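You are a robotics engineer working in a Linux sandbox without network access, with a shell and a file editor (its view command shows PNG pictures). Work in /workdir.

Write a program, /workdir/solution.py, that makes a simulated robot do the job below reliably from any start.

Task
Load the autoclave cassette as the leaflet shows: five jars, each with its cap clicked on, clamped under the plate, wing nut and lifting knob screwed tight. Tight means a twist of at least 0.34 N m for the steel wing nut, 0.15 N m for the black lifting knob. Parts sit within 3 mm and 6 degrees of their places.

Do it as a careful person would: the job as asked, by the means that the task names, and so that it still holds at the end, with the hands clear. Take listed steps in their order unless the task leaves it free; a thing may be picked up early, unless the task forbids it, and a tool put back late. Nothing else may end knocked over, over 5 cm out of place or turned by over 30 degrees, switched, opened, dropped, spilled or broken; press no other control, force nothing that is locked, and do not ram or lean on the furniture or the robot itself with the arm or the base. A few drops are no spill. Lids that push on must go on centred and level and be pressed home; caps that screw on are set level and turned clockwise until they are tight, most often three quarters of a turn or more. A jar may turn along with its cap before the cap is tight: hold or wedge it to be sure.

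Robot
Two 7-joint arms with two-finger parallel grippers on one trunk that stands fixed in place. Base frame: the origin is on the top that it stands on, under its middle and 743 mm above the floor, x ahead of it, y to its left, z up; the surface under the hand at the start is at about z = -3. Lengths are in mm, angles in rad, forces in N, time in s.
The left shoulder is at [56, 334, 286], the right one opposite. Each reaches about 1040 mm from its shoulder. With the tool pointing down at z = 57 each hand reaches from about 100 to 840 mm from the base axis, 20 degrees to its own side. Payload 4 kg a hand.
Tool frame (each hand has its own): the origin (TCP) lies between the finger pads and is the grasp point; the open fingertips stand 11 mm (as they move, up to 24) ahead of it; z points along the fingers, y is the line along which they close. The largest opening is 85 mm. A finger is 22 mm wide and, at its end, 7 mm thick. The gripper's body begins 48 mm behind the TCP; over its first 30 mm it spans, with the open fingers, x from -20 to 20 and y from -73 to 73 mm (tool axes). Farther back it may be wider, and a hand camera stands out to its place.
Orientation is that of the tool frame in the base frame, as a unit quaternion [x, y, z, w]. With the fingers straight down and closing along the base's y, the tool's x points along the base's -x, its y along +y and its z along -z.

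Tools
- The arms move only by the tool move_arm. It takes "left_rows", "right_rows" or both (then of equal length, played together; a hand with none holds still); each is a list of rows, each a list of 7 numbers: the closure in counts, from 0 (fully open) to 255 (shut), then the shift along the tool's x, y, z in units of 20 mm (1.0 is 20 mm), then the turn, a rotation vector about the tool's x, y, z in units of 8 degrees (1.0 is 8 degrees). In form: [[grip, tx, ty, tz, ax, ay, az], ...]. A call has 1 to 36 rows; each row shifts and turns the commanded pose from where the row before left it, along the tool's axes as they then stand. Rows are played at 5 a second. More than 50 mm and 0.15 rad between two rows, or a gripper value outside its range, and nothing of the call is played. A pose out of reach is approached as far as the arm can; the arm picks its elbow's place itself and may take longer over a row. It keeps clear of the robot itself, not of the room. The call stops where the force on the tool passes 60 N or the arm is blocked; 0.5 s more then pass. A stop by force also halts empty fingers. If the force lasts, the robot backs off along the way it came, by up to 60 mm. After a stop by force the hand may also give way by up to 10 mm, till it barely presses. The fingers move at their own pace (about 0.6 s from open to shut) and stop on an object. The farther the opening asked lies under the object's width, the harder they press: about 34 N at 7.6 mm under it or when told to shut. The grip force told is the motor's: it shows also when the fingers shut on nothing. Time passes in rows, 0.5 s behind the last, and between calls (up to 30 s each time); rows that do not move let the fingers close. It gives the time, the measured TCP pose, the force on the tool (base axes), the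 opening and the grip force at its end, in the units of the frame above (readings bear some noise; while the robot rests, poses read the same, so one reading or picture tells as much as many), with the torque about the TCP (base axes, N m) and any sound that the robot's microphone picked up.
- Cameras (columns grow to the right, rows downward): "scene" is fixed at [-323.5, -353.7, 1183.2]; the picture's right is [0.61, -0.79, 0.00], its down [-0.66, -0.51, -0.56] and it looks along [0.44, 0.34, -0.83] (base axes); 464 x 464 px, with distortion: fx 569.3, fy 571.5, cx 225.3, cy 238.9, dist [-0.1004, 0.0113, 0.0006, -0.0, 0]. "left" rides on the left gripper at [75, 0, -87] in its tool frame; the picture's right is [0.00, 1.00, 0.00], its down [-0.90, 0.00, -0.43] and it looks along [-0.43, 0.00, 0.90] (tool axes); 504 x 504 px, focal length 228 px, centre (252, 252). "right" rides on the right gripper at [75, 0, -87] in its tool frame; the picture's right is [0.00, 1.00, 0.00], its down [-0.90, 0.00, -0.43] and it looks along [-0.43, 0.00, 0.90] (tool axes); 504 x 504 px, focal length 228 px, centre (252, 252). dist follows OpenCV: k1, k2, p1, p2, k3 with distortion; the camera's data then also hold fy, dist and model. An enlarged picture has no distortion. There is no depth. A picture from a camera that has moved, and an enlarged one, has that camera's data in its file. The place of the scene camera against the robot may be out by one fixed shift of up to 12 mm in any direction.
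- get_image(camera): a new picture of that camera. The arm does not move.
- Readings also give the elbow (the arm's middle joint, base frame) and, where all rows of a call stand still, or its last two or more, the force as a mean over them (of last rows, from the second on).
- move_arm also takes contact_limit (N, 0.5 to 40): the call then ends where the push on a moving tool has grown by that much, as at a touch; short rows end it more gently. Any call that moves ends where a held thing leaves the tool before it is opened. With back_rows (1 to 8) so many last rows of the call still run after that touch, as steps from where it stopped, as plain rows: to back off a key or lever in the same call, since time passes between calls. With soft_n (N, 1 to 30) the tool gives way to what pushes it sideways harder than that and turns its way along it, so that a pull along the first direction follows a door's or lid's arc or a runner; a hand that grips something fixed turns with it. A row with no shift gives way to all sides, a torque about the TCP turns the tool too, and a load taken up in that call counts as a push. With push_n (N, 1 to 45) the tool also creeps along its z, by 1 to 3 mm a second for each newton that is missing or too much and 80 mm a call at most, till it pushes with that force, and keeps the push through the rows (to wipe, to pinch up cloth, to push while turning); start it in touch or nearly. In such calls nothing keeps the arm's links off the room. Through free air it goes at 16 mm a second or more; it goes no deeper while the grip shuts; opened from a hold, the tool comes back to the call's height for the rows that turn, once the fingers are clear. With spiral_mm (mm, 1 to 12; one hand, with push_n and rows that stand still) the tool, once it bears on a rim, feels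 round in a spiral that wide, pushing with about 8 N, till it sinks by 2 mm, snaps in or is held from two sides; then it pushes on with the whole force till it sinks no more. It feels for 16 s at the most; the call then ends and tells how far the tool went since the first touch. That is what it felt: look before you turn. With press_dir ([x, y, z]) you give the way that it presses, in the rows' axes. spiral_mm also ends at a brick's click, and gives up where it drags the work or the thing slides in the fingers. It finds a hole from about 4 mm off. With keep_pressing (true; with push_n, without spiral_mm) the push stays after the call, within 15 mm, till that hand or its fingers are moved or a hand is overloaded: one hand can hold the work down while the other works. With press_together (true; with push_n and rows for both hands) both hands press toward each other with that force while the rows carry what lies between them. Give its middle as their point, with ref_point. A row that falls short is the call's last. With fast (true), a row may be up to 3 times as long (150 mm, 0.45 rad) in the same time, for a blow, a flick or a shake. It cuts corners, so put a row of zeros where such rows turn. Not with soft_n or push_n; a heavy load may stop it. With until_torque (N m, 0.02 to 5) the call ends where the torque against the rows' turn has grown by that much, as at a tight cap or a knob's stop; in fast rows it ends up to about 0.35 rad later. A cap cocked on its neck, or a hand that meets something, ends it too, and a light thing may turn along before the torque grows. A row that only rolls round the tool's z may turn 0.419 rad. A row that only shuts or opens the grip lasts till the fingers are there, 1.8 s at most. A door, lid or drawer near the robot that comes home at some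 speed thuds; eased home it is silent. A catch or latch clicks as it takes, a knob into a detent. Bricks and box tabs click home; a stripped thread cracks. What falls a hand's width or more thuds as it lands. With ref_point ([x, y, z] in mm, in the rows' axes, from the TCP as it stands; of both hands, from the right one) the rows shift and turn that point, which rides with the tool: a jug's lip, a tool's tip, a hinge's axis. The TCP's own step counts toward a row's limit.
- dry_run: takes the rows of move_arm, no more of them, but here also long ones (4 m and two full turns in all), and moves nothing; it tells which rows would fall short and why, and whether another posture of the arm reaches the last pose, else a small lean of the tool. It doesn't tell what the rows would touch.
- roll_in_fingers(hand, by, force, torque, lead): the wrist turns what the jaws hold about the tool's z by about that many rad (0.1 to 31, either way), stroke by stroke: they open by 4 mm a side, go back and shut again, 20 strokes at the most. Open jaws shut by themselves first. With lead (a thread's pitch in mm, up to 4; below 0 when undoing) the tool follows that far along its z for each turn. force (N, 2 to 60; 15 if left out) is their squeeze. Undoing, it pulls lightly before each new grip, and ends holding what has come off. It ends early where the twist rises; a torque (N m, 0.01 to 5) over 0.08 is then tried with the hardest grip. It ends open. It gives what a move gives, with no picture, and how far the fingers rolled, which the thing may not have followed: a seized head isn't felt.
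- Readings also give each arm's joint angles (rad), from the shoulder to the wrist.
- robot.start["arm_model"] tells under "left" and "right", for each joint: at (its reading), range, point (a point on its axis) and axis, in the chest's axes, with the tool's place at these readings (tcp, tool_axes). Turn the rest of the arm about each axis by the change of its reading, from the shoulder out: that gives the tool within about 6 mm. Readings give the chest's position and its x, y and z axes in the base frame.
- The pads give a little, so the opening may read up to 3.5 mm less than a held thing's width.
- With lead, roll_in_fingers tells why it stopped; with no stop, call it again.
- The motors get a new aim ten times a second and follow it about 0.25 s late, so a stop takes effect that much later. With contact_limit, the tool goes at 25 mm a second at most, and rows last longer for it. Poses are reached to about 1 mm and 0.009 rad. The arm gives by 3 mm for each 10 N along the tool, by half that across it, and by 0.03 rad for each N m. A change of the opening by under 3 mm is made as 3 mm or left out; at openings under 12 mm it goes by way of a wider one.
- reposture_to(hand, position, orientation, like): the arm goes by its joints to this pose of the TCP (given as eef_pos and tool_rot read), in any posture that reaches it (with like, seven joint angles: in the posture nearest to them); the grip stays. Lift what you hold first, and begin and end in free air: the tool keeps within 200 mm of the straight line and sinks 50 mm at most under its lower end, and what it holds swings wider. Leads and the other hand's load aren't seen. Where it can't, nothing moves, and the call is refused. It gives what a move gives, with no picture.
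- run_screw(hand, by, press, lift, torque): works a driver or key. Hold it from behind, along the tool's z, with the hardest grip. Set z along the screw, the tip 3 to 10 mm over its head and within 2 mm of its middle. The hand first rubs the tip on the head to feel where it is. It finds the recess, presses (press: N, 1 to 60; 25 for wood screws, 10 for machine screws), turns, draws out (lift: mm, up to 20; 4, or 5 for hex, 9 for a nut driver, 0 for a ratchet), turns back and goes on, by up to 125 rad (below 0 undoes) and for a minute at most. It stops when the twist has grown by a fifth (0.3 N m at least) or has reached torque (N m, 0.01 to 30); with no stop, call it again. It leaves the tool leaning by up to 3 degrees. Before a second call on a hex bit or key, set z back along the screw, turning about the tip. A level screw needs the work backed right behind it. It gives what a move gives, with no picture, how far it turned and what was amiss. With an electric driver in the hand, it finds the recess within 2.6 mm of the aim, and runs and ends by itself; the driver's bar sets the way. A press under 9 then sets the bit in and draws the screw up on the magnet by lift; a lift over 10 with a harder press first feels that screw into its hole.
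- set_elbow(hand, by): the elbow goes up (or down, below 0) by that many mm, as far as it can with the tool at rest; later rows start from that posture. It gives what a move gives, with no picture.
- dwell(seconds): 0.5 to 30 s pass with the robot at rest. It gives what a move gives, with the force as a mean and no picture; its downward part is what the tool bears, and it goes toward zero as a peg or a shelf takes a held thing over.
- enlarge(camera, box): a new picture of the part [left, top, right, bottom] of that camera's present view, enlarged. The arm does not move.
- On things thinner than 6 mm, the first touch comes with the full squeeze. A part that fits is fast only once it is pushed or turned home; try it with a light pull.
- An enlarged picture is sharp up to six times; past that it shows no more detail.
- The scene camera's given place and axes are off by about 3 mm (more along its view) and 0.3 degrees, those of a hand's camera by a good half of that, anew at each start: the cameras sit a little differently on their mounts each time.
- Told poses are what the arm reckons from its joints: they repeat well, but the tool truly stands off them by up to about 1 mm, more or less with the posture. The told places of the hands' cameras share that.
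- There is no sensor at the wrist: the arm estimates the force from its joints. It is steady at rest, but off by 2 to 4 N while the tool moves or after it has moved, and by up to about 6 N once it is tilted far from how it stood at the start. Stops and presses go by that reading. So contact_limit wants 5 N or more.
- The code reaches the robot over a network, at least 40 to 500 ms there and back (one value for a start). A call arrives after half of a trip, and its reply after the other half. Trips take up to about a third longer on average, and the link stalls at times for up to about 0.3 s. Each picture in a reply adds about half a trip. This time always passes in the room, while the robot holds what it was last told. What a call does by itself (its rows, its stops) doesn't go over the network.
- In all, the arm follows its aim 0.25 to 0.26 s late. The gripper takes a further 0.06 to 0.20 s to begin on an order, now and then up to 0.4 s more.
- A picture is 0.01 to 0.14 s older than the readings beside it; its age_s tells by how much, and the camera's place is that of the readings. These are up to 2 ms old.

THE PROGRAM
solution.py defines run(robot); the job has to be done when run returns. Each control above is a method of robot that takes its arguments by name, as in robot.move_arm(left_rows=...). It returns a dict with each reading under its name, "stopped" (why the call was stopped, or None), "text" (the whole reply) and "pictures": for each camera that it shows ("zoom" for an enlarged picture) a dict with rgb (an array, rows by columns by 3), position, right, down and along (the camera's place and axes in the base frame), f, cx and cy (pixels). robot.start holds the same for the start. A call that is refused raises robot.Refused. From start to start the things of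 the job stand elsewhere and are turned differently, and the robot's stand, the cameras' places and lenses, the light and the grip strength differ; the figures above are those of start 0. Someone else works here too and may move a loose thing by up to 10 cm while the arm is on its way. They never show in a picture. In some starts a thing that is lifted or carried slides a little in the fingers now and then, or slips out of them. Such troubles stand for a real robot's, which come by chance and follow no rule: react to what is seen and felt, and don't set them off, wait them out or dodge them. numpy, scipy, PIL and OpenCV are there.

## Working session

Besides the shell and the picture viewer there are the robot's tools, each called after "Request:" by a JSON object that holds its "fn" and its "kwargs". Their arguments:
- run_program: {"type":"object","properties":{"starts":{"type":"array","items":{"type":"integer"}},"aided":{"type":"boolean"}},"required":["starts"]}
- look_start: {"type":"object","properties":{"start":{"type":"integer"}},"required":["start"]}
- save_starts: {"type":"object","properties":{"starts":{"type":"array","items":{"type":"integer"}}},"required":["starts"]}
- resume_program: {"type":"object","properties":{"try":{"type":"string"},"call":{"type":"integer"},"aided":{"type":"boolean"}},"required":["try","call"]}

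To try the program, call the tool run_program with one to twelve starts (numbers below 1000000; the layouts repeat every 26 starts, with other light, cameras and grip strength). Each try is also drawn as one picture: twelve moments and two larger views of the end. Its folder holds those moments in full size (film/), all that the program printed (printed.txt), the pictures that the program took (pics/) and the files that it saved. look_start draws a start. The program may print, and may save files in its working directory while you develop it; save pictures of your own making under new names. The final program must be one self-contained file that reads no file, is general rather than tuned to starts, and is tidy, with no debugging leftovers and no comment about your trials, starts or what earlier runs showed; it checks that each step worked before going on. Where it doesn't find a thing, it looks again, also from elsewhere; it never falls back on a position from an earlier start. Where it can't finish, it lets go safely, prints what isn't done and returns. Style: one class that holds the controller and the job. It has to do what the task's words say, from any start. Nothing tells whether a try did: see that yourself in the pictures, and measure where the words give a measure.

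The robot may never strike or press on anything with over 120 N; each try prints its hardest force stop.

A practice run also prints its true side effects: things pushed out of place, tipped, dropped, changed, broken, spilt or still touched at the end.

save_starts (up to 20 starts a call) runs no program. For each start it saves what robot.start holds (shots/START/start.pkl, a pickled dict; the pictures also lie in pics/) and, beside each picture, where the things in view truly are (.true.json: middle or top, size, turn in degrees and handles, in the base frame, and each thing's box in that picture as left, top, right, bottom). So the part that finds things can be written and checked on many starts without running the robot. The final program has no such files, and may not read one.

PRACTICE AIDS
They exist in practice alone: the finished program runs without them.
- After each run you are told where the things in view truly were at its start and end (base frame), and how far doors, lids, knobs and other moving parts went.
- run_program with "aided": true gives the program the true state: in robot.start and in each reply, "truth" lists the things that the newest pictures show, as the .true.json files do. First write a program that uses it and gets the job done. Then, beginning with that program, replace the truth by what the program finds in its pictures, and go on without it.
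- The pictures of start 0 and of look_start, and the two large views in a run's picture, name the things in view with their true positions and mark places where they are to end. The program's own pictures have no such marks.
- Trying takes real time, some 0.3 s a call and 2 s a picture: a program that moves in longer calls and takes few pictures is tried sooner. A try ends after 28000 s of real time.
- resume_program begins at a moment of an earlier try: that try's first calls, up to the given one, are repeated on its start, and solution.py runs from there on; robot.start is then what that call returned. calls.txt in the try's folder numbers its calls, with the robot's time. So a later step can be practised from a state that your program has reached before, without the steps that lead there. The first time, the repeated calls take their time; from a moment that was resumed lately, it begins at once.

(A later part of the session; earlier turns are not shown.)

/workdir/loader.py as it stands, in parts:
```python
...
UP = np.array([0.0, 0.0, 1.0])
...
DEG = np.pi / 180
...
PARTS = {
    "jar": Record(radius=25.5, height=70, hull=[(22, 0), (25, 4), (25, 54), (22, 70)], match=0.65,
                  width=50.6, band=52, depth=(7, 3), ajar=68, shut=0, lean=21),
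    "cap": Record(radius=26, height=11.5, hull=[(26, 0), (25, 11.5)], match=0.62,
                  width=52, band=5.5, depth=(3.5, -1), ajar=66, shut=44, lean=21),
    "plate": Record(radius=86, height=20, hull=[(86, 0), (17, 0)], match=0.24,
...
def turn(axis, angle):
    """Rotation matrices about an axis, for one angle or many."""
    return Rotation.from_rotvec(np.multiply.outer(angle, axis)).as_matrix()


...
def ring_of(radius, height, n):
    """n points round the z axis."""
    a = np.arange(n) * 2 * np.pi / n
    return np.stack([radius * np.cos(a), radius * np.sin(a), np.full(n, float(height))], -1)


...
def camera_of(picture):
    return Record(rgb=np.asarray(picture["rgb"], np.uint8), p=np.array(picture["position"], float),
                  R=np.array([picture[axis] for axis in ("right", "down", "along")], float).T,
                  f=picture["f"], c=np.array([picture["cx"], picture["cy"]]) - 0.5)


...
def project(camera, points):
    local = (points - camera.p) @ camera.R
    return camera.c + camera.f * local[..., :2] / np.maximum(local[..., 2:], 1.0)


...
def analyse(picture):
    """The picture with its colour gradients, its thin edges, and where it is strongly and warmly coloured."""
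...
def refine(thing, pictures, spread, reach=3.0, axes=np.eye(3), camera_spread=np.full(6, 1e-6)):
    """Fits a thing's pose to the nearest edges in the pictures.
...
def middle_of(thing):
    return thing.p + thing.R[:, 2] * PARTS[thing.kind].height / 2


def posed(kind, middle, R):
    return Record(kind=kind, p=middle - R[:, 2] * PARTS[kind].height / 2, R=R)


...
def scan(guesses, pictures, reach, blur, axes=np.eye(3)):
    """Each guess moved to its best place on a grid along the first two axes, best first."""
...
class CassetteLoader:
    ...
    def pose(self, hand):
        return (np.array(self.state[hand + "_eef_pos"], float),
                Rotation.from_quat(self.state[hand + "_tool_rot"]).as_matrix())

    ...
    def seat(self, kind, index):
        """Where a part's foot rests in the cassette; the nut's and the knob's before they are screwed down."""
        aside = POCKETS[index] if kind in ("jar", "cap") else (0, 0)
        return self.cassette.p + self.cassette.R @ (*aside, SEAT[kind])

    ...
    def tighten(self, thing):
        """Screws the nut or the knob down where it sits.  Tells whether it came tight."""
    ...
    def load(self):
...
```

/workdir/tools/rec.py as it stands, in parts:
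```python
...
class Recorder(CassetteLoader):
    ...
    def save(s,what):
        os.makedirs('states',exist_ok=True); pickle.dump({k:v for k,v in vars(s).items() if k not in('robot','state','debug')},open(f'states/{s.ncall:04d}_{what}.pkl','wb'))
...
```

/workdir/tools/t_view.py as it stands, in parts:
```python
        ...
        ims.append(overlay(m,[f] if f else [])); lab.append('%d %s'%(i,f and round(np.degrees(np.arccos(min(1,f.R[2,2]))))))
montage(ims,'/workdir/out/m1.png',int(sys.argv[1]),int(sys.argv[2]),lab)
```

View /workdir/out/ends044.png

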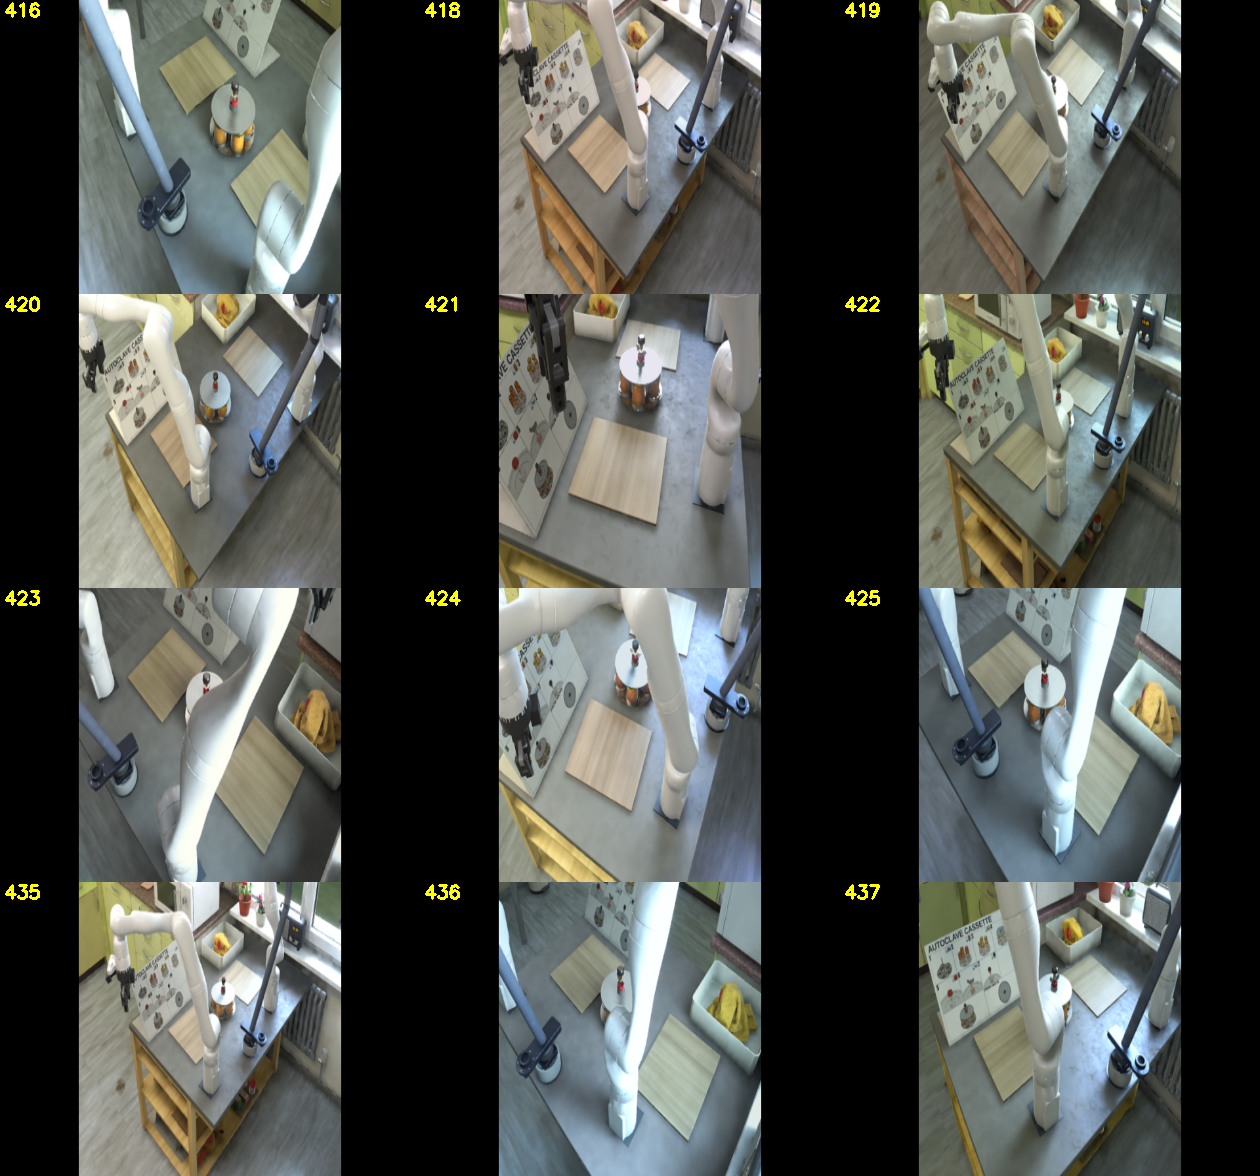

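Request:
{"fn": "run_program", "kwargs": {"starts": [452,453,454,455,456,457,458,459,460,464,465,466]}}

```text
start 452: the program ran to its end; ended at 1066 s after 788 calls; force stops 0; side effects: none; picture: runs/045_start452/film.png
truly, at the start (base frame, mm): steel cassette base middle [331.0, 5.0, 63.0], turned -91.0 degrees; squash paste jar middle [370.0, 463.0, 27.0], turned 166.0 degrees; squash paste jar middle [500.0, -46.0, 27.0], turned -162.0 degrees; squash paste jar middle [505.0, 251.0, 27.0], turned -12.0 degrees; squash paste jar middle [363.0, 322.0, 35.0], turned 42.0 degrees; squash paste jar middle [476.0, 85.0, 27.0], turned -7.0 degrees; clamping plate middle [369.0, -338.0, 10.0], turned 87.0 degrees; red buffer ring middle [211.0, -267.0, 6.0], turned 1.0 degrees; gold press-on cap middle [391.0, 233.0, 5.0], turned 91.0 degrees; gold press-on cap middle [211.0, 449.0, -3.0], turned -131.0 degrees; gold press-on cap middle [454.0, 423.0, -3.0], turned -18.0 degrees; gold press-on cap middle [94.0, 172.0, -3.0], turned -165.0 degrees; gold press-on cap middle [273.0, 354.0, 5.0], turned -3.0 degrees; black lifting knob middle [130.0, -211.0, 6.0], turned -80.0 degrees; cassette leaflet middle [627.0, 296.0, 124.0], turned -91.0 degrees; paste jar board middle [335.0, 268.0, -4.0], turned -91.0 degrees
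truly, at the end (base frame, mm): steel cassette base middle [331.0, 6.0, 63.0], turned -91.0 degrees; squash paste jar middle [380.0, -31.0, 39.0], turned -171.0 degrees; squash paste jar middle [312.0, -52.0, 39.0], turned -164.0 degrees; squash paste jar middle [270.0, 7.0, 39.0], turned 67.0 degrees; squash paste jar middle [380.0, 41.0, 39.0], turned -90.0 degrees; clamping plate middle [331.0, 7.0, 87.0], turned 139.0 degrees; red buffer ring middle [331.0, 6.0, 103.0], turned 28.0 degrees; gold press-on cap middle [380.0, -31.0, 71.0], turned -3.0 degrees; steel wing nut middle [331.0, 6.0, 119.0], turned -14.0 degrees; black lifting knob middle [331.0, 6.0, 144.0], turned 159.0 degrees; red geranium middle [553.0, -604.0, 249.0], turned 89.0 degrees; pink balsam middle [386.0, -604.0, 228.0], turned 89.0 degrees
truly, parts that move: radio volume knob turns from 0 (shut) to 270 (open) degrees: 0 at the start, 0 to 0 on the way, 0 at the end; brown parcel carton left wall turns from 90 (shut) to 0 (open) degrees: 2 at the start, 2 to 2 on the way, 2 at the end; brown parcel carton left bottom flap turns from 90 (shut) to 0 (open) degrees: 0 at the start, 0 to 0 on the way, 0 at the end; radio tuning knob turns from 0 (shut) to 270 (open) degrees: 0 at the start, 0 to 0 on the way, 0 at the end
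the nut is tight: 0.60 N m after 6.23 turns
the knob is tight: 0.94 N m after 4.87 turns
the cassette is loaded

start 453: the program ran to its end; ended at 1108 s after 865 calls; force stops 0; side effects: none; picture: runs/045_start453/film.png
truly, at the start (base frame, mm): steel cassette base middle [383.0, -16.0, 62.0], turned -86.0 degrees; squash paste jar middle [290.0, 251.0, 34.0], turned 123.0 degrees; squash paste jar middle [586.0, -13.0, 26.0], turned 175.0 degrees; squash paste jar middle [253.0, 420.0, 26.0], turned -90.0 degrees; squash paste jar middle [430.0, 149.0, 34.0], turned 75.0 degrees; squash paste jar middle [207.0, 227.0, 34.0], turned 33.0 degrees; clamping plate middle [421.0, -361.0, 9.0], turned 95.0 degrees; red buffer ring middle [291.0, -378.0, 5.0], turned -57.0 degrees; gold press-on cap middle [336.0, 160.0, 5.0], turned 68.0 degrees; gold press-on cap middle [220.0, 24.0, -3.0], turned 169.0 degrees; gold press-on cap middle [166.0, 377.0, 1.0], turned -132.0 degrees; gold press-on cap middle [96.0, 8.0, -3.0], turned 59.0 degrees; gold press-on cap middle [243.0, -63.0, -3.0], turned -12.0 degrees; steel wing nut middle [248.0, -283.0, 10.0], turned 123.0 degrees; black lifting knob middle [339.0, -216.0, 13.0], turned -90.0 degrees; cassette leaflet middle [607.0, 306.0, 124.0], turned -89.0 degrees
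truly, at the end (base frame, mm): steel cassette base middle [384.0, -16.0, 62.0], turned -87.0 degrees; squash paste jar middle [369.0, -74.0, 38.0], turned 176.0 degrees; squash paste jar middle [363.0, 40.0, 38.0], turned 147.0 degrees; squash paste jar middle [435.0, -48.0, 38.0], turned -135.0 degrees; squash paste jar middle [324.0, -19.0, 38.0], turned 5.0 degrees; clamping plate middle [384.0, -15.0, 86.0], turned 112.0 degrees; red buffer ring middle [384.0, -16.0, 102.0], turned -8.0 degrees; gold press-on cap middle [325.0, -19.0, 71.0], turned 141.0 degrees; gold press-on cap middle [435.0, -48.0, 71.0], turned -135.0 degrees; gold press-on cap middle [369.0, -74.0, 71.0], turned 15.0 degrees; steel wing nut middle [384.0, -16.0, 119.0], turned 165.0 degrees; black lifting knob middle [384.0, -16.0, 143.0], turned 85.0 degrees; pink balsam middle [483.0, -610.0, 227.0], turned 95.0 degrees; red geranium middle [648.0, -593.0, 249.0], turned 95.0 degrees
truly, parts that move: radio volume knob turns from 0 (shut) to 270 (open) degrees: 0 at the start, 0 to 0 on the way, 0 at the end
the nut is tight: 0.73 N m after 6.24 turns
the knob is tight: 0.52 N m after 4.88 turns
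the cassette is loaded

start 454: the program ran to its end; ended at 1170 s after 820 calls; force stops 0; side effects: none; picture: runs/045_start454/film.png
truly, at the start (base frame, mm): steel cassette base middle [359.0, 136.0, 68.0], turned -91.0 degrees; squash paste jar middle [440.0, 355.0, 40.0], turned 155.0 degrees; squash paste jar middle [406.0, 573.0, 32.0], turned -50.0 degrees; squash paste jar middle [204.0, 575.0, 32.0], turned -83.0 degrees; squash paste jar middle [381.0, 462.0, 40.0], turned -144.0 degrees; squash paste jar middle [363.0, 312.0, 40.0], turned 99.0 degrees; clamping plate middle [422.0, -276.0, 15.0], turned 81.0 degrees; red buffer ring middle [157.0, -50.0, 3.0], turned 119.0 degrees; gold press-on cap middle [518.0, 84.0, 3.0], turned 95.0 degrees; gold press-on cap middle [213.0, 377.0, 11.0], turned -58.0 degrees; gold press-on cap middle [165.0, 467.0, 8.0], turned 132.0 degrees; gold press-on cap middle [175.0, 275.0, 8.0], turned 1.0 degrees; gold press-on cap middle [305.0, 420.0, 11.0], turned 100.0 degrees; steel wing nut middle [189.0, 5.0, 8.0], turned 20.0 degrees; black lifting knob middle [144.0, -235.0, 11.0], turned 49.0 degrees; cassette leaflet middle [603.0, 430.0, 130.0], turned -84.0 degrees
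truly, at the end (base frame, mm): steel cassette base middle [360.0, 137.0, 68.0], turned -93.0 degrees; squash paste jar middle [412.0, 169.0, 44.0], turned 64.0 degrees; squash paste jar middle [407.0, 98.0, 44.0], turned -158.0 degrees; squash paste jar middle [339.0, 80.0, 44.0], turned 58.0 degrees; squash paste jar middle [300.0, 141.0, 44.0], turned 130.0 degrees; clamping plate middle [360.0, 138.0, 93.0], turned 159.0 degrees; red buffer ring middle [360.0, 138.0, 108.0], turned 160.0 degrees; gold press-on cap middle [407.0, 98.0, 77.0], turned 116.0 degrees; gold press-on cap middle [300.0, 141.0, 77.0], turned -50.0 degrees; gold press-on cap middle [339.0, 80.0, 77.0], turned 38.0 degrees; steel wing nut middle [360.0, 137.0, 125.0], turned 175.0 degrees; black lifting knob middle [360.0, 137.0, 149.0], turned -150.0 degrees; pink balsam middle [471.0, -485.0, 233.0], turned 95.0 degrees; red geranium middle [636.0, -467.0, 255.0], turned 95.0 degrees; radio middle [222.0, -524.0, 243.0], turned -175.0 degrees
truly, parts that move: radio volume knob turns from 0 (shut) to 270 (open) degrees: 0 at the start, 0 to 0 on the way, 0 at the end
the nut is tight: 0.61 N m after 6.17 turns
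the knob is tight: 0.95 N m after 4.87 turns
the cassette is loaded

start 455: the program ran to its end; ended at 1082 s after 972 calls; force stops 0; side effects: none; picture: runs/045_start455/film.png
truly, at the start (base frame, mm): steel cassette base middle [363.0, 8.0, 65.0], turned -73.0 degrees; squash paste jar middle [282.0, 454.0, 29.0], turned 143.0 degrees; squash paste jar middle [470.0, 324.0, 29.0], turned -179.0 degrees; squash paste jar middle [419.0, 226.0, 37.0], turned -78.0 degrees; squash paste jar middle [181.0, 456.0, 29.0], turned 73.0 degrees; squash paste jar middle [120.0, -12.0, 29.0], turned -34.0 degrees; clamping plate middle [465.0, -220.0, 12.0], turned -78.0 degrees; red buffer ring middle [219.0, -364.0, 0.0], turned 97.0 degrees; gold press-on cap middle [564.0, 61.0, 0.0], turned -138.0 degrees; gold press-on cap middle [238.0, 157.0, 8.0], turned -158.0 degrees; gold press-on cap middle [164.0, 338.0, 8.0], turned -176.0 degrees; gold press-on cap middle [271.0, 292.0, 8.0], turned -154.0 degrees; gold press-on cap middle [351.0, 175.0, 8.0], turned 114.0 degrees; steel wing nut middle [463.0, -337.0, 12.0], turned 16.0 degrees; black lifting knob middle [167.0, -168.0, 8.0], turned -13.0 degrees; cassette leaflet middle [587.0, 380.0, 126.0], turned -78.0 degrees
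truly, at the end (base frame, mm): steel cassette base middle [362.0, 6.0, 65.0], turned -73.0 degrees; squash paste jar middle [305.0, -11.0, 41.0], turned -4.0 degrees; squash paste jar middle [399.0, 53.0, 41.0], turned 115.0 degrees; squash paste jar middle [418.0, -13.0, 41.0], turned -114.0 degrees; squash paste jar middle [362.0, -53.0, 41.0], turned -28.0 degrees; squash paste jar middle [329.0, 55.0, 41.0], turned -144.0 degrees; clamping plate middle [363.0, 5.0, 89.0], turned -46.0 degrees; red buffer ring middle [362.0, 5.0, 105.0], turned 111.0 degrees; gold press-on cap middle [329.0, 55.0, 73.0], turned -136.0 degrees; steel wing nut middle [362.0, 6.0, 122.0], turned 73.0 degrees; black lifting knob middle [362.0, 6.0, 146.0], turned -146.0 degrees; pink balsam middle [559.0, -547.0, 230.0], turned 102.0 degrees; red geranium middle [721.0, -508.0, 251.0], turned 102.0 degrees; radio middle [317.0, -619.0, 240.0], turned -168.0 degrees
truly, parts that move: radio volume knob turns from 0 (shut) to 270 (open) degrees: 0 at the start, 0 to 0 on the way, 0 at the end
the nut is tight: 0.68 N m after 6.28 turns
the knob is tight: 0.52 N m after 4.88 turns
the cassette is loaded

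start 456: the program ran to its end; ended at 1239 s after 955 calls; force stops 0; side effects: none; picture: runs/045_start456/film.png
truly, at the start (base frame, mm): steel cassette base middle [401.0, -30.0, 65.0], turned -77.0 degrees; squash paste jar middle [376.0, 427.0, 29.0], turned -170.0 degrees; squash paste jar middle [388.0, 249.0, 37.0], turned 11.0 degrees; squash paste jar middle [570.0, 28.0, 29.0], turned 121.0 degrees; squash paste jar middle [455.0, 355.0, 37.0], turned 32.0 degrees; squash paste jar middle [193.0, 262.0, 37.0], turned 150.0 degrees; clamping plate middle [478.0, -221.0, 12.0], turned 7.0 degrees; red buffer ring middle [253.0, -159.0, 0.0], turned 137.0 degrees; gold press-on cap middle [172.0, -63.0, -1.0], turned 137.0 degrees; gold press-on cap middle [215.0, 63.0, 4.0], turned -160.0 degrees; gold press-on cap middle [275.0, 421.0, -1.0], turned -14.0 degrees; gold press-on cap middle [191.0, 177.0, 6.0], turned 31.0 degrees; gold press-on cap middle [459.0, 167.0, 7.0], turned -53.0 degrees; steel wing nut middle [431.0, -414.0, 12.0], turned -19.0 degrees; black lifting knob middle [411.0, -355.0, 16.0], turned 84.0 degrees; paste jar board middle [336.0, 221.0, -2.0], turned -79.0 degrees
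truly, at the end (base frame, mm): steel cassette base middle [411.0, -35.0, 65.0], turned -119.0 degrees; squash paste jar middle [422.0, 23.0, 41.0], turned 136.0 degrees; squash paste jar middle [436.0, -90.0, 41.0], turned -70.0 degrees; squash paste jar middle [470.0, -28.0, 41.0], turned 67.0 degrees; squash paste jar middle [367.0, -76.0, 40.0], turned -108.0 degrees; squash paste jar middle [359.0, -6.0, 41.0], turned 84.0 degrees; clamping plate middle [412.0, -35.0, 89.0], turned -12.0 degrees; red buffer ring middle [412.0, -35.0, 105.0], turned 118.0 degrees; gold press-on cap middle [359.0, -6.0, 73.0], turned -43.0 degrees; steel wing nut middle [411.0, -35.0, 121.0], turned 41.0 degrees; black lifting knob middle [411.0, -35.0, 146.0], turned 59.0 degrees; pink balsam middle [569.0, -620.0, 230.0], turned 101.0 degrees
truly, parts that move: radio volume knob turns from 0 (shut) to 270 (open) degrees: 0 at the start, 0 to 0 on the way, 0 at the end
the jar has slipped out of the fingers
the nut is tight: 0.70 N m after 6.23 turns
the knob is tight: 0.39 N m after 4.97 turns
the cassette is loaded

start 457: the program ran to its end; ended at 1407 s after 847 calls; force stops 0; side effects: none; picture: runs/045_start457/film.png
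truly, at the start (base frame, mm): steel cassette base middle [367.0, -53.0, 64.0], turned -79.0 degrees; squash paste jar middle [411.0, 314.0, 36.0], turned -79.0 degrees; squash paste jar middle [368.0, 211.0, 36.0], turned 91.0 degrees; squash paste jar middle [546.0, -38.0, 28.0], turned -27.0 degrees; squash paste jar middle [236.0, 74.0, 36.0], turned -16.0 degrees; squash paste jar middle [377.0, 412.0, 28.0], turned 50.0 degrees; clamping plate middle [462.0, -293.0, 11.0], turned -77.0 degrees; red buffer ring middle [182.0, -182.0, -1.0], turned 67.0 degrees; gold press-on cap middle [311.0, 103.0, 6.0], turned -174.0 degrees; gold press-on cap middle [172.0, 213.0, 4.0], turned 151.0 degrees; gold press-on cap middle [203.0, 323.0, 4.0], turned -102.0 degrees; gold press-on cap middle [141.0, 23.0, -2.0], turned -86.0 degrees; gold press-on cap middle [459.0, 155.0, 6.0], turned 35.0 degrees; steel wing nut middle [198.0, -253.0, 3.0], turned 42.0 degrees; black lifting knob middle [368.0, -425.0, 15.0], turned 77.0 degrees; cassette leaflet middle [597.0, 295.0, 125.0], turned -79.0 degrees
truly, at the end (base frame, mm): steel cassette base middle [368.0, -51.0, 64.0], turned -80.0 degrees; squash paste jar middle [422.0, -77.0, 39.0], turned -136.0 degrees; squash paste jar middle [360.0, -110.0, 39.0], turned 66.0 degrees; squash paste jar middle [309.0, -62.0, 39.0], turned -100.0 degrees; clamping plate middle [368.0, -50.0, 88.0], turned -67.0 degrees; red buffer ring middle [367.0, -50.0, 104.0], turned 97.0 degrees; steel wing nut middle [368.0, -51.0, 120.0], turned -51.0 degrees; black lifting knob middle [368.0, -51.0, 145.0], turned 58.0 degrees; pink balsam middle [549.0, -635.0, 229.0], turned 101.0 degrees
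truly, parts that move: radio volume knob turns from 0 (shut) to 270 (open) degrees: 0 at the start, 0 to 0 on the way, 0 at the end
the jar has slipped out of the fingers
the nut is tight: 0.91 N m after 6.31 turns
the knob is tight: 0.71 N m after 4.87 turns
the cassette is loaded

start 458: the program ran to its end; ended at 1297 s after 818 calls; force stops 0; side effects: none; picture: runs/045_start458/film.png
truly, at the start (base frame, mm): steel cassette base middle [364.0, -36.0, 69.0], turned -89.0 degrees; squash paste jar middle [420.0, 322.0, 41.0], turned -179.0 degrees; squash paste jar middle [316.0, 116.0, 41.0], turned 83.0 degrees; squash paste jar middle [394.0, 119.0, 41.0], turned -154.0 degrees; squash paste jar middle [528.0, -48.0, 33.0], turned 105.0 degrees; squash paste jar middle [230.0, 203.0, 41.0], turned -156.0 degrees; clamping plate middle [419.0, -278.0, 16.0], turned -91.0 degrees; red buffer ring middle [256.0, -464.0, 4.0], turned -154.0 degrees; gold press-on cap middle [122.0, 82.0, 4.0], turned -36.0 degrees; gold press-on cap middle [495.0, 318.0, 12.0], turned 178.0 degrees; gold press-on cap middle [388.0, 411.0, 4.0], turned 47.0 degrees; gold press-on cap middle [257.0, 328.0, 12.0], turned -73.0 degrees; gold press-on cap middle [162.0, -12.0, 4.0], turned -88.0 degrees; steel wing nut middle [149.0, -395.0, 8.0], turned 106.0 degrees; black lifting knob middle [265.0, -173.0, 20.0], turned -74.0 degrees; paste jar board middle [359.0, 229.0, 2.0], turned -89.0 degrees
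truly, at the end (base frame, mm): steel cassette base middle [366.0, -36.0, 69.0], turned -89.0 degrees; squash paste jar middle [347.0, 21.0, 45.0], turned -178.0 degrees; squash paste jar middle [306.0, -37.0, 45.0], turned 136.0 degrees; squash paste jar middle [415.0, -71.0, 45.0], turned 162.0 degrees; squash paste jar middle [414.0, 1.0, 45.0], turned 52.0 degrees; squash paste jar middle [348.0, -94.0, 45.0], turned -161.0 degrees; clamping plate middle [367.0, -36.0, 93.0], turned -83.0 degrees; red buffer ring middle [366.0, -35.0, 109.0], turned -78.0 degrees; gold press-on cap middle [347.0, 21.0, 77.0], turned 131.0 degrees; steel wing nut middle [366.0, -36.0, 126.0], turned 160.0 degrees; black lifting knob middle [366.0, -36.0, 150.0], turned -44.0 degrees; pink balsam middle [448.0, -640.0, 234.0], turned 91.0 degrees
truly, parts that move: radio volume knob turns from 0 (shut) to 270 (open) degrees: 0 at the start, 0 to 0 on the way, 0 at the end; radio tuning knob turns from 0 (shut) to 270 (open) degrees: 0 at the start, 0 to 0 on the way, 0 at the end
the nut is tight: 1.16 N m after 6.16 turns
the knob is tight: 0.78 N m after 4.87 turns
the cassette is loaded

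start 459: the program ran to its end; ended at 1094 s after 874 calls; force stops 0; side effects: none; picture: runs/045_start459/film.png
truly, at the start (base frame, mm): steel cassette base middle [336.0, 83.0, 64.0], turned -103.0 degrees; squash paste jar middle [475.0, 378.0, 36.0], turned 5.0 degrees; squash paste jar middle [200.0, 312.0, 28.0], turned -119.0 degrees; squash paste jar middle [515.0, 552.0, 18.0], turned 173.0 degrees; squash paste jar middle [412.0, 558.0, 18.0], turned -5.0 degrees; squash paste jar middle [155.0, 463.0, 28.0], turned 69.0 degrees; clamping plate middle [334.0, -252.0, 11.0], turned 154.0 degrees; red buffer ring middle [141.0, 0.0, -1.0], turned 46.0 degrees; gold press-on cap middle [390.0, 245.0, 5.0], turned 92.0 degrees; gold press-on cap middle [159.0, 221.0, -1.0], turned -32.0 degrees; gold press-on cap middle [300.0, 521.0, 3.0], turned 160.0 degrees; gold press-on cap middle [272.0, 384.0, 7.0], turned -95.0 degrees; gold press-on cap middle [125.0, 129.0, -1.0], turned -7.0 degrees; steel wing nut middle [202.0, -97.0, 11.0], turned 88.0 degrees; black lifting knob middle [63.0, -206.0, 7.0], turned 66.0 degrees; paste jar board middle [386.0, 375.0, -3.0], turned -95.0 degrees
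truly, at the end (base frame, mm): steel cassette base middle [335.0, 82.0, 64.0], turned -104.0 degrees; squash paste jar middle [392.0, 103.0, 40.0], turned -18.0 degrees; squash paste jar middle [332.0, 143.0, 40.0], turned -66.0 degrees; squash paste jar middle [374.0, 36.0, 40.0], turned 4.0 degrees; squash paste jar middle [303.0, 32.0, 40.0], turned -122.0 degrees; squash paste jar middle [278.0, 98.0, 40.0], turned -44.0 degrees; clamping plate middle [336.0, 82.0, 88.0], turned 173.0 degrees; red buffer ring middle [336.0, 82.0, 104.0], turned 81.0 degrees; gold press-on cap middle [303.0, 32.0, 72.0], turned 94.0 degrees; gold press-on cap middle [278.0, 98.0, 72.0], turned -59.0 degrees; gold press-on cap middle [374.0, 36.0, 72.0], turned -100.0 degrees; gold press-on cap middle [332.0, 143.0, 72.0], turned 0.0 degrees; steel wing nut middle [335.0, 82.0, 120.0], turned 155.0 degrees; black lifting knob middle [335.0, 82.0, 145.0], turned 66.0 degrees; red geranium middle [493.0, -541.0, 250.0], turned 82.0 degrees; pink balsam middle [328.0, -521.0, 229.0], turned 82.0 degrees
truly, parts that move: radio tuning knob turns from 0 (shut) to 270 (open) degrees: 0 at the start, 0 to 0 on the way, 0 at the end
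the nut is tight: 0.71 N m after 6.24 turns
the knob is tight: 0.78 N m after 4.87 turns
the cassette is loaded

start 460: the program ran to its end; ended at 1192 s after 868 calls; force stops 0; side effects: none; picture: runs/045_start460/film.png
truly, at the start (base frame, mm): steel cassette base middle [337.0, -26.0, 69.0], turned -113.0 degrees; squash paste jar middle [494.0, 387.0, 33.0], turned -17.0 degrees; squash paste jar middle [464.0, 125.0, 41.0], turned 7.0 degrees; squash paste jar middle [552.0, -82.0, 33.0], turned 38.0 degrees; squash paste jar middle [395.0, 259.0, 41.0], turned 64.0 degrees; squash paste jar middle [298.0, 427.0, 33.0], turned -86.0 degrees; clamping plate middle [342.0, -304.0, 16.0], turned -99.0 degrees; red buffer ring middle [176.0, -106.0, 4.0], turned 0.0 degrees; gold press-on cap middle [364.0, 143.0, 11.0], turned -99.0 degrees; gold press-on cap middle [174.0, 50.0, 3.0], turned 83.0 degrees; gold press-on cap middle [273.0, 324.0, 11.0], turned -4.0 degrees; gold press-on cap middle [288.0, 161.0, 11.0], turned 166.0 degrees; gold press-on cap middle [127.0, 146.0, 3.0], turned 168.0 degrees; steel wing nut middle [178.0, -313.0, 16.0], turned 10.0 degrees; black lifting knob middle [249.0, -414.0, 19.0], turned 41.0 degrees; yellow t-shirt middle [558.0, -433.0, 34.0], its own corners (two of the hem, then the upper outer ends) [[479.0, -426.0, 3.0], [552.0, -429.0, 3.0], [592.0, -538.0, 3.0], [515.0, -349.0, 3.0]], the middle of its top edge [638.0, -469.0, 7.0], 20% lying open
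truly, at the end (base frame, mm): steel cassette base middle [337.0, -25.0, 69.0], turned -119.0 degrees; squash paste jar middle [397.0, -18.0, 45.0], turned -53.0 degrees; squash paste jar middle [349.0, 33.0, 45.0], turned -56.0 degrees; squash paste jar middle [285.0, 4.0, 45.0], turned 123.0 degrees; squash paste jar middle [294.0, -66.0, 45.0], turned -74.0 degrees; squash paste jar middle [363.0, -80.0, 45.0], turned -143.0 degrees; clamping plate middle [338.0, -25.0, 93.0], turned -89.0 degrees; red buffer ring middle [338.0, -26.0, 109.0], turned 19.0 degrees; gold press-on cap middle [294.0, -66.0, 77.0], turned -37.0 degrees; gold press-on cap middle [285.0, 4.0, 77.0], turned 101.0 degrees; gold press-on cap middle [349.0, 33.0, 77.0], turned 165.0 degrees; steel wing nut middle [337.0, -25.0, 125.0], turned -48.0 degrees; black lifting knob middle [337.0, -25.0, 150.0], turned -17.0 degrees
truly, parts that move: microwave timer dial turns from 0 (shut) to 300 (open) degrees: 0 at the start, 0 to 0 on the way, 0 at the end
the nut is tight: 0.61 N m after 6.30 turns
the knob is tight: 0.41 N m after 4.87 turns
the cassette is loaded

start 464: the program ran to its end; ended at 1285 s after 846 calls; force stops 0; side effects: none; picture: runs/045_start464/film.png
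truly, at the start (base frame, mm): steel cassette base middle [323.0, 91.0, 67.0], turned -92.0 degrees; squash paste jar middle [502.0, 545.0, 31.0], turned -105.0 degrees; squash paste jar middle [477.0, 337.0, 39.0], turned -94.0 degrees; squash paste jar middle [534.0, 71.0, 31.0], turned 15.0 degrees; squash paste jar middle [359.0, 259.0, 39.0], turned -162.0 degrees; squash paste jar middle [284.0, 450.0, 39.0], turned 56.0 degrees; clamping plate middle [348.0, -222.0, 14.0], turned 175.0 degrees; red buffer ring middle [219.0, -39.0, 10.0], turned 71.0 degrees; gold press-on cap middle [84.0, 150.0, 2.0], turned -70.0 degrees; gold press-on cap middle [398.0, 352.0, 10.0], turned -45.0 degrees; gold press-on cap middle [354.0, 541.0, 2.0], turned -1.0 degrees; gold press-on cap middle [231.0, 347.0, 10.0], turned -36.0 degrees; gold press-on cap middle [269.0, 268.0, 10.0], turned -94.0 degrees; steel wing nut middle [186.0, -269.0, 15.0], turned 75.0 degrees; black lifting knob middle [90.0, -23.0, 10.0], turned -28.0 degrees; cassette leaflet middle [642.0, 380.0, 129.0], turned -93.0 degrees
truly, at the end (base frame, mm): steel cassette base middle [323.0, 91.0, 67.0], turned -92.0 degrees; squash paste jar middle [373.0, 126.0, 43.0], turned -118.0 degrees; squash paste jar middle [307.0, 150.0, 43.0], turned -163.0 degrees; squash paste jar middle [264.0, 94.0, 43.0], turned 73.0 degrees; squash paste jar middle [303.0, 35.0, 43.0], turned 99.0 degrees; squash paste jar middle [371.0, 55.0, 43.0], turned 10.0 degrees; clamping plate middle [324.0, 91.0, 92.0], turned -156.0 degrees; red buffer ring middle [323.0, 90.0, 108.0], turned 91.0 degrees; gold press-on cap middle [371.0, 55.0, 76.0], turned -83.0 degrees; gold press-on cap middle [303.0, 35.0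, 76.0], turned -91.0 degrees; gold press-on cap middle [307.0, 150.0, 76.0], turned -64.0 degrees; steel wing nut middle [323.0, 91.0, 124.0], turned 166.0 degrees; black lifting knob middle [323.0, 91.0, 148.0], turned 87.0 degrees; red geranium middle [539.0, -517.0, 254.0], turned 87.0 degrees; pink balsam middle [373.0, -511.0, 233.0], turned 87.0 degrees
the jar has slipped out of the fingers
the plate has slipped out of the fingers
the nut is tight: 0.73 N m after 6.25 turns
the knob is tight: 0.60 N m after 4.87 turns
the cassette is loaded

start 465: the program ran to its end; ended at 1081 s after 861 calls; force stops 0; side effects: none; picture: runs/045_start465/film.png
truly, at the start (base frame, mm): steel cassette base middle [359.0, -61.0, 68.0], turned -91.0 degrees; squash paste jar middle [516.0, -40.0, 32.0], turned 137.0 degrees; squash paste jar middle [336.0, 244.0, 40.0], turned -45.0 degrees; squash paste jar middle [558.0, -174.0, 32.0], turned 86.0 degrees; squash paste jar middle [426.0, 389.0, 32.0], turned -154.0 degrees; squash paste jar middle [129.0, -6.0, 32.0], turned 42.0 degrees; clamping plate middle [398.0, -360.0, 15.0], turned 10.0 degrees; gold press-on cap middle [390.0, 86.0, 10.0], turned 67.0 degrees; gold press-on cap middle [525.0, 324.0, 8.0], turned -170.0 degrees; gold press-on cap middle [299.0, 160.0, 11.0], turned -13.0 degrees; gold press-on cap middle [136.0, 135.0, 3.0], turned -72.0 degrees; gold press-on cap middle [203.0, -97.0, 3.0], turned 9.0 degrees; black lifting knob middle [167.0, -174.0, 11.0], turned 37.0 degrees; paste jar board middle [385.0, 211.0, 1.0], turned -93.0 degrees; cassette parts board middle [356.0, -318.0, 1.0], turned -93.0 degrees; cassette leaflet middle [676.0, 230.0, 130.0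], turned -93.0 degrees
truly, at the end (base frame, mm): steel cassette base middle [366.0, -60.0, 68.0], turned -92.0 degrees; squash paste jar middle [414.0, -96.0, 44.0], turned 97.0 degrees; squash paste jar middle [350.0, -2.0, 44.0], turned -31.0 degrees; squash paste jar middle [305.0, -59.0, 44.0], turned 88.0 degrees; squash paste jar middle [416.0, -27.0, 44.0], turned 94.0 degrees; squash paste jar middle [345.0, -116.0, 44.0], turned 71.0 degrees; clamping plate middle [365.0, -59.0, 92.0], turned 65.0 degrees; red buffer ring middle [366.0, -61.0, 108.0], turned -130.0 degrees; gold press-on cap middle [345.0, -116.0, 76.0], turned -11.0 degrees; gold press-on cap middle [305.0, -59.0, 77.0], turned 121.0 degrees; gold press-on cap middle [416.0, -27.0, 76.0], turned -36.0 degrees; gold press-on cap middle [414.0, -96.0, 76.0], turned -165.0 degrees; gold press-on cap middle [350.0, -2.0, 76.0], turned 38.0 degrees; steel wing nut middle [366.0, -60.0, 125.0], turned -9.0 degrees; black lifting knob middle [366.0, -60.0, 149.0], turned -144.0 degrees
truly, parts that move: radio volume knob turns from 0 (shut) to 270 (open) degrees: 0 at the start, 0 to 0 on the way, 0 at the end
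the nut is tight: 0.75 N m after 6.21 turns
the knob is tight: 0.79 N m after 4.87 turns
the cassette is loaded

start 466: the program ran to its end; ended at 1130 s after 792 calls; force stops 0; side effects: none; picture: runs/045_start466/film.png
truly, at the start (base frame, mm): steel cassette base middle [359.0, 38.0, 69.0], turned -110.0 degrees; squash paste jar middle [543.0, 481.0, 33.0], turned 75.0 degrees; squash paste jar middle [520.0, 252.0, 41.0], turned -29.0 degrees; squash paste jar middle [544.0, 13.0, 33.0], turned 137.0 degrees; squash paste jar middle [422.0, 421.0, 41.0], turned 38.0 degrees; squash paste jar middle [116.0, 201.0, 33.0], turned -19.0 degrees; clamping plate middle [327.0, -175.0, 16.0], turned -16.0 degrees; red buffer ring middle [165.0, -43.0, 8.0], turned 85.0 degrees; gold press-on cap middle [283.0, 505.0, 4.0], turned -1.0 degrees; gold press-on cap middle [124.0, 105.0, 4.0], turned -164.0 degrees; gold press-on cap middle [269.0, 410.0, 12.0], turned -53.0 degrees; gold press-on cap middle [274.0, 327.0, 12.0], turned -101.0 degrees; gold press-on cap middle [295.0, 214.0, 12.0], turned -41.0 degrees; steel wing nut middle [92.0, -43.0, 9.0], turned 150.0 degrees; black lifting knob middle [214.0, -374.0, 12.0], turned -67.0 degrees; cassette leaflet middle [684.0, 284.0, 131.0], turned -102.0 degrees
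truly, at the end (base frame, mm): steel cassette base middle [359.0, 36.0, 69.0], turned -115.0 degrees; squash paste jar middle [418.0, 48.0, 45.0], turned -48.0 degrees; squash paste jar middle [306.0, 62.0, 45.0], turned -151.0 degrees; squash paste jar middle [319.0, -8.0, 45.0], turned -122.0 degrees; squash paste jar middle [389.0, -17.0, 45.0], turned -137.0 degrees; clamping plate middle [360.0, 37.0, 93.0], turned -5.0 degrees; red buffer ring middle [359.0, 37.0, 109.0], turned 62.0 degrees; gold press-on cap middle [319.0, -8.0, 78.0], turned -100.0 degrees; gold press-on cap middle [389.0, -17.0, 78.0], turned -121.0 degrees; steel wing nut middle [359.0, 36.0, 126.0], turned 134.0 degrees; black lifting knob middle [359.0, 36.0, 150.0], turned -49.0 degrees; red geranium middle [462.0, -590.0, 256.0], turned 79.0 degrees; pink balsam middle [298.0, -563.0, 234.0], turned 79.0 degrees
the nut is tight: 0.71 N m after 6.33 turns
the knob is tight: 0.62 N m after 4.85 turns
the cassette is loaded
```

```bash
cd /workdir; ls runs/045_start456/film | tail -5; ls runs/045_start456/pics | grep png | tail -8; tail -n 3 runs/045_start456/calls.txt; grep -h -E "knob turns" runs/03[69]*/log.txt | sed -E 's/^t[0-9]+ #[0-9]+ knob //' | cut -c1-110 | sort -k2 | tail -6; python - <<'E'
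import cv2,glob,numpy as np
d='/workdir/runs/045_start456'
F=sorted(glob.glob(d+'/film/*'))[-4:]; ims=[]
for f in F:
    im=cv2.imread(f); im=cv2.resize(im,(480,320)); cv2.putText(im,f.split('/')[-1],(4,16),0,.6,(0,255,255),2); ims.append(im)
cv2.imwrite('/workdir/out/m1.png',np.vstack([np.hstack(ims[:2]),np.hstack(ims[2:])])); print(cv2.imread(F[0]).shape)
E
```

```text
07_634s.png
08_742s.png
09_867s.png
10_1070s.png
11_1239s.png
784_zoom.png
787_zoom.png
795_zoom.png
808_left.png
809_zoom.png
812_zoom.png
822_zoom.png
823_zoom.png
953 1234.2 s move_arm
954 1237.2 s reposture_to
955 1238.5 s move_arm
turns 4.87 sd 0.06 3:0.05 3:0.10 1:0.13 3:0.11 3:0.16 3:0.23 3:0.12 3:1.09
turns 4.87 sd 0.06 3:0.11 3:0.17 3:0.18 3:0.13 3:0.20 3:0.13 3:0.33 3:1.03
turns 4.88 sd 0.04 3:0.04 3:0.12 3:0.16 3:0.09 3:0.23 3:0.22 3:0.30 3:0.52
turns 4.88 sd 0.06 3:0.08 3:0.04 3:0.13 3:0.19 3:0.08 3:0.25 3:0.36 3:0.58
turns 4.89 sd 0.07 3:0.15 3:0.24 3:0.14 3:0.13 3:0.09 3:0.14 3:0.19 3:0.48
turns 4.91 sd 0.04 3:0.05 3:0.16 3:0.14 3:0.16 3:0.20 3:0.12 3:0.28 3:0.53
(400, 640, 3)
```

View /workdir/out/m1.png

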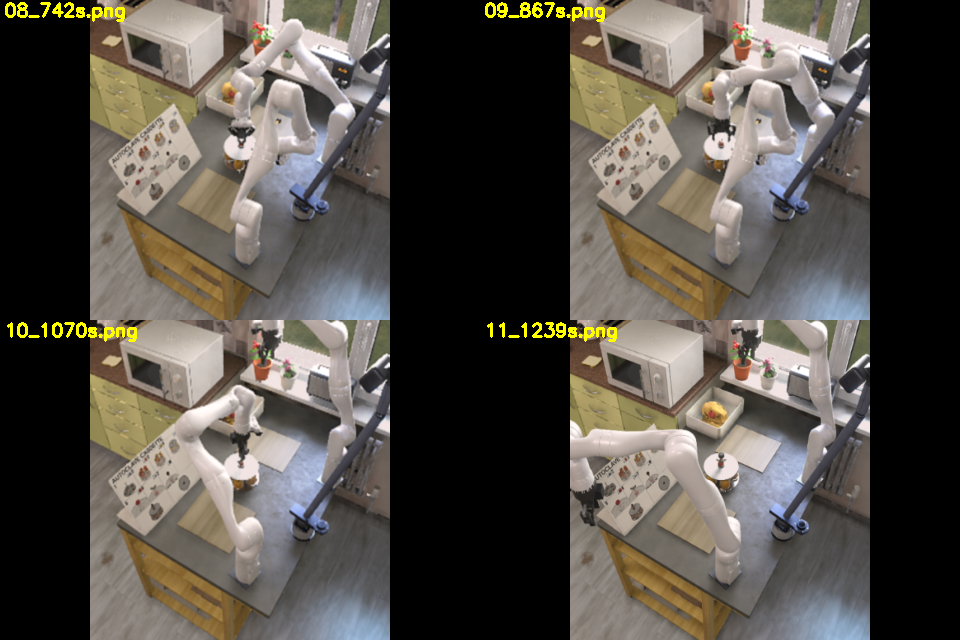

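```bash
cd /workdir && cat > /tmp/m.py <<'E'
import sys; sys.path.insert(0,'/workdir')
from loader import *
import json,glob
ims=[]
for n in ('823_zoom',):
    f='/workdir/runs/045_start456/pics/'+n; j=json.load(open(f+'.json')); j=j.get('camera',j) if isinstance(j.get('camera'),dict) else j
    im=cv2.imread(f+'.png'); c=camera_of({**j,'rgb':im})
    J=np.array([[422,23],[436,-90],[470,-28],[367,-76],[359,-6.]]); C=np.array([411,-35.])
    for P,C0,col in ((J,C,(0,0,255)),((J-C)@turn(UP,42*DEG)[:2,:2].T+(401,-30),(401,-30),(0,255,0))):
        o=im.copy()
        for p in P:
            for u in project(c,ring_of(28,18,40)+[*p,0]): cv2.circle(o,tuple(int(x) for x in u),1,col,-1)
        for u in project(c,ring_of(86,82.5,80)+[*C0,0]): cv2.circle(o,tuple(int(x) for x in u),1,col,-1)
        ims.append(o)
cv2.imwrite('/workdir/out/m1.png',np.hstack(ims))
E
python /tmp/m.py
```

```text
(no output)
```

View /workdir/out/m1.png

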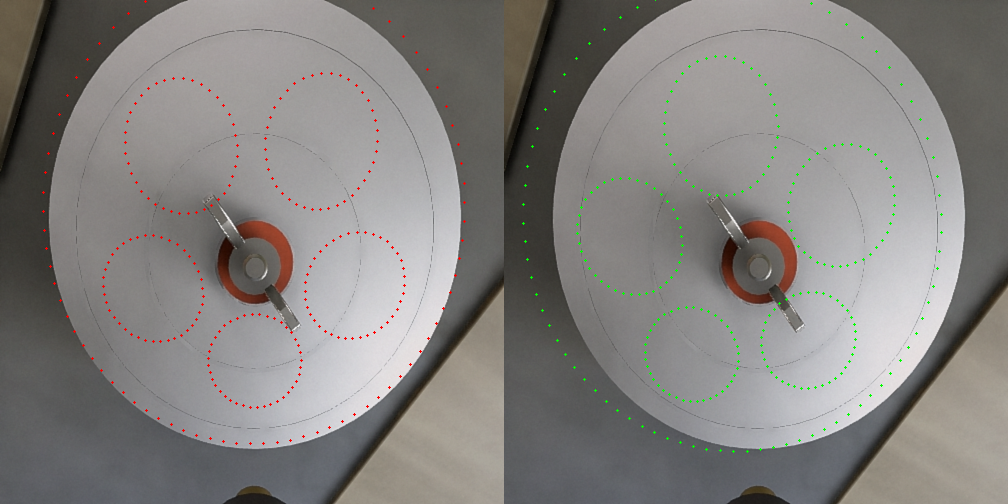

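```bash
cd /workdir && cat > /tmp/m.py <<'E'
import sys; sys.path.insert(0,'/workdir')
from loader import *
import json,glob
def cam(f):
    j=json.load(open(f[:-4]+'.json')); j=j.get('camera',j) if isinstance(j.get('camera'),dict) else j
    c=camera_of({**j,'rgb':cv2.imread(f)[...,::-1]}); c.free=np.ones(c.rgb.shape[:2],np.uint8); return c
# nut direction just before the knob went on, against the true one at the end
for s,p,a in ((456,(411,-35,121),41),(465,(366,-60,125),-9),(460,(337,-25,125),-48),(466,(359,36,126),134),(452,(331,6,119),-14)):
    c=analyse(cam(sorted(glob.glob(f'/workdir/runs/045_start{s}/pics/*.png'))[-1]))
    g=scan([posed('nut',np.array(p,float),R) for R in turn(UP,np.arange(0,180,3)*DEG)],[c],8,0.8)[0]
    g=refine(g,[c],[2,2,2,.01,.01,.1],1.5)[0]
    print(s,'before knob %.0f'%(np.degrees(np.arctan2(g.R[1,0],g.R[0,0]))%180),'end',a%180,middle_of(g).round(0),'%.2f'%g.edges)
E
python /tmp/m.py
```

```text
456 before knob 78 end 41 [408. -37. 120.] 0.60
465 before knob 171 end 171 [367. -58. 125.] 0.61
460 before knob 136 end 132 [334. -23. 126.] 0.64
466 before knob 136 end 134 [358.  37. 126.] 0.62
452 before knob 166 end 166 [330.   7. 119.] 0.62
```

```bash
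cd /workdir && sed -n '823,842p' runs/045_start456/calls.txt | tr '\n' '|'; cat > tools/knobtest.py <<'E'
"""dev only: tightens a seated knob after a resume, logging push and twist"""
import sys; sys.path.insert(0,'/workdir/tools')
from rec import *
AT={'456':(410.5,-35.5,-6)}
class K(Recorder):
    def roll(s,h,hub,a,sink=0.):
        r=super().roll(h,hub,a,sink); s.log.append((a,*r,s.state[h+'_wrist_force'][2],s.pose(h)[0][2]-s.table,s.state['t'],s.state[h+'_finger_force'])); return r
def run(robot):
    L=K(robot); L.log=[]; p=np.array(AT[os.getcwd().split('start')[-1]],float); L.table=p[2]; L.cassette=Record(p=p,R=np.eye(3))
    L.filled={k:set(range(5 if k in('jar','cap') else k!='knob')) for k in PARTS}; L.parked['right']=True
    try: L.tighten(Record(kind='knob',p=L.seat('knob',0),R=np.eye(3)))
    finally: np.save('knob.npy',np.array(L.log))
E
printf "import sys; sys.path.insert(0,'/workdir/tools')\nfrom knobtest import run\n" > solution.py
```

```text
823 1091.5 s move_arm|824 1092.8 s move_arm|825 1093.6 s move_arm|826 1094.5 s move_arm|827 1095.4 s move_arm|828 1096.3 s move_arm|829 1097.2 s move_arm|830 1098.1 s move_arm|831 1099.0 s move_arm|832 1100.0 s move_arm|833 1100.9 s move_arm|834 1101.8 s move_arm|835 1102.7 s move_arm|836 1104.2 s move_arm|837 1107.0 s move_arm|838 1108.8 s move_arm|839 1109.6 s move_arm|840 1110.5 s move_arm|841 1111.3 s move_arm|842 1112.2 s move_arm|
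```

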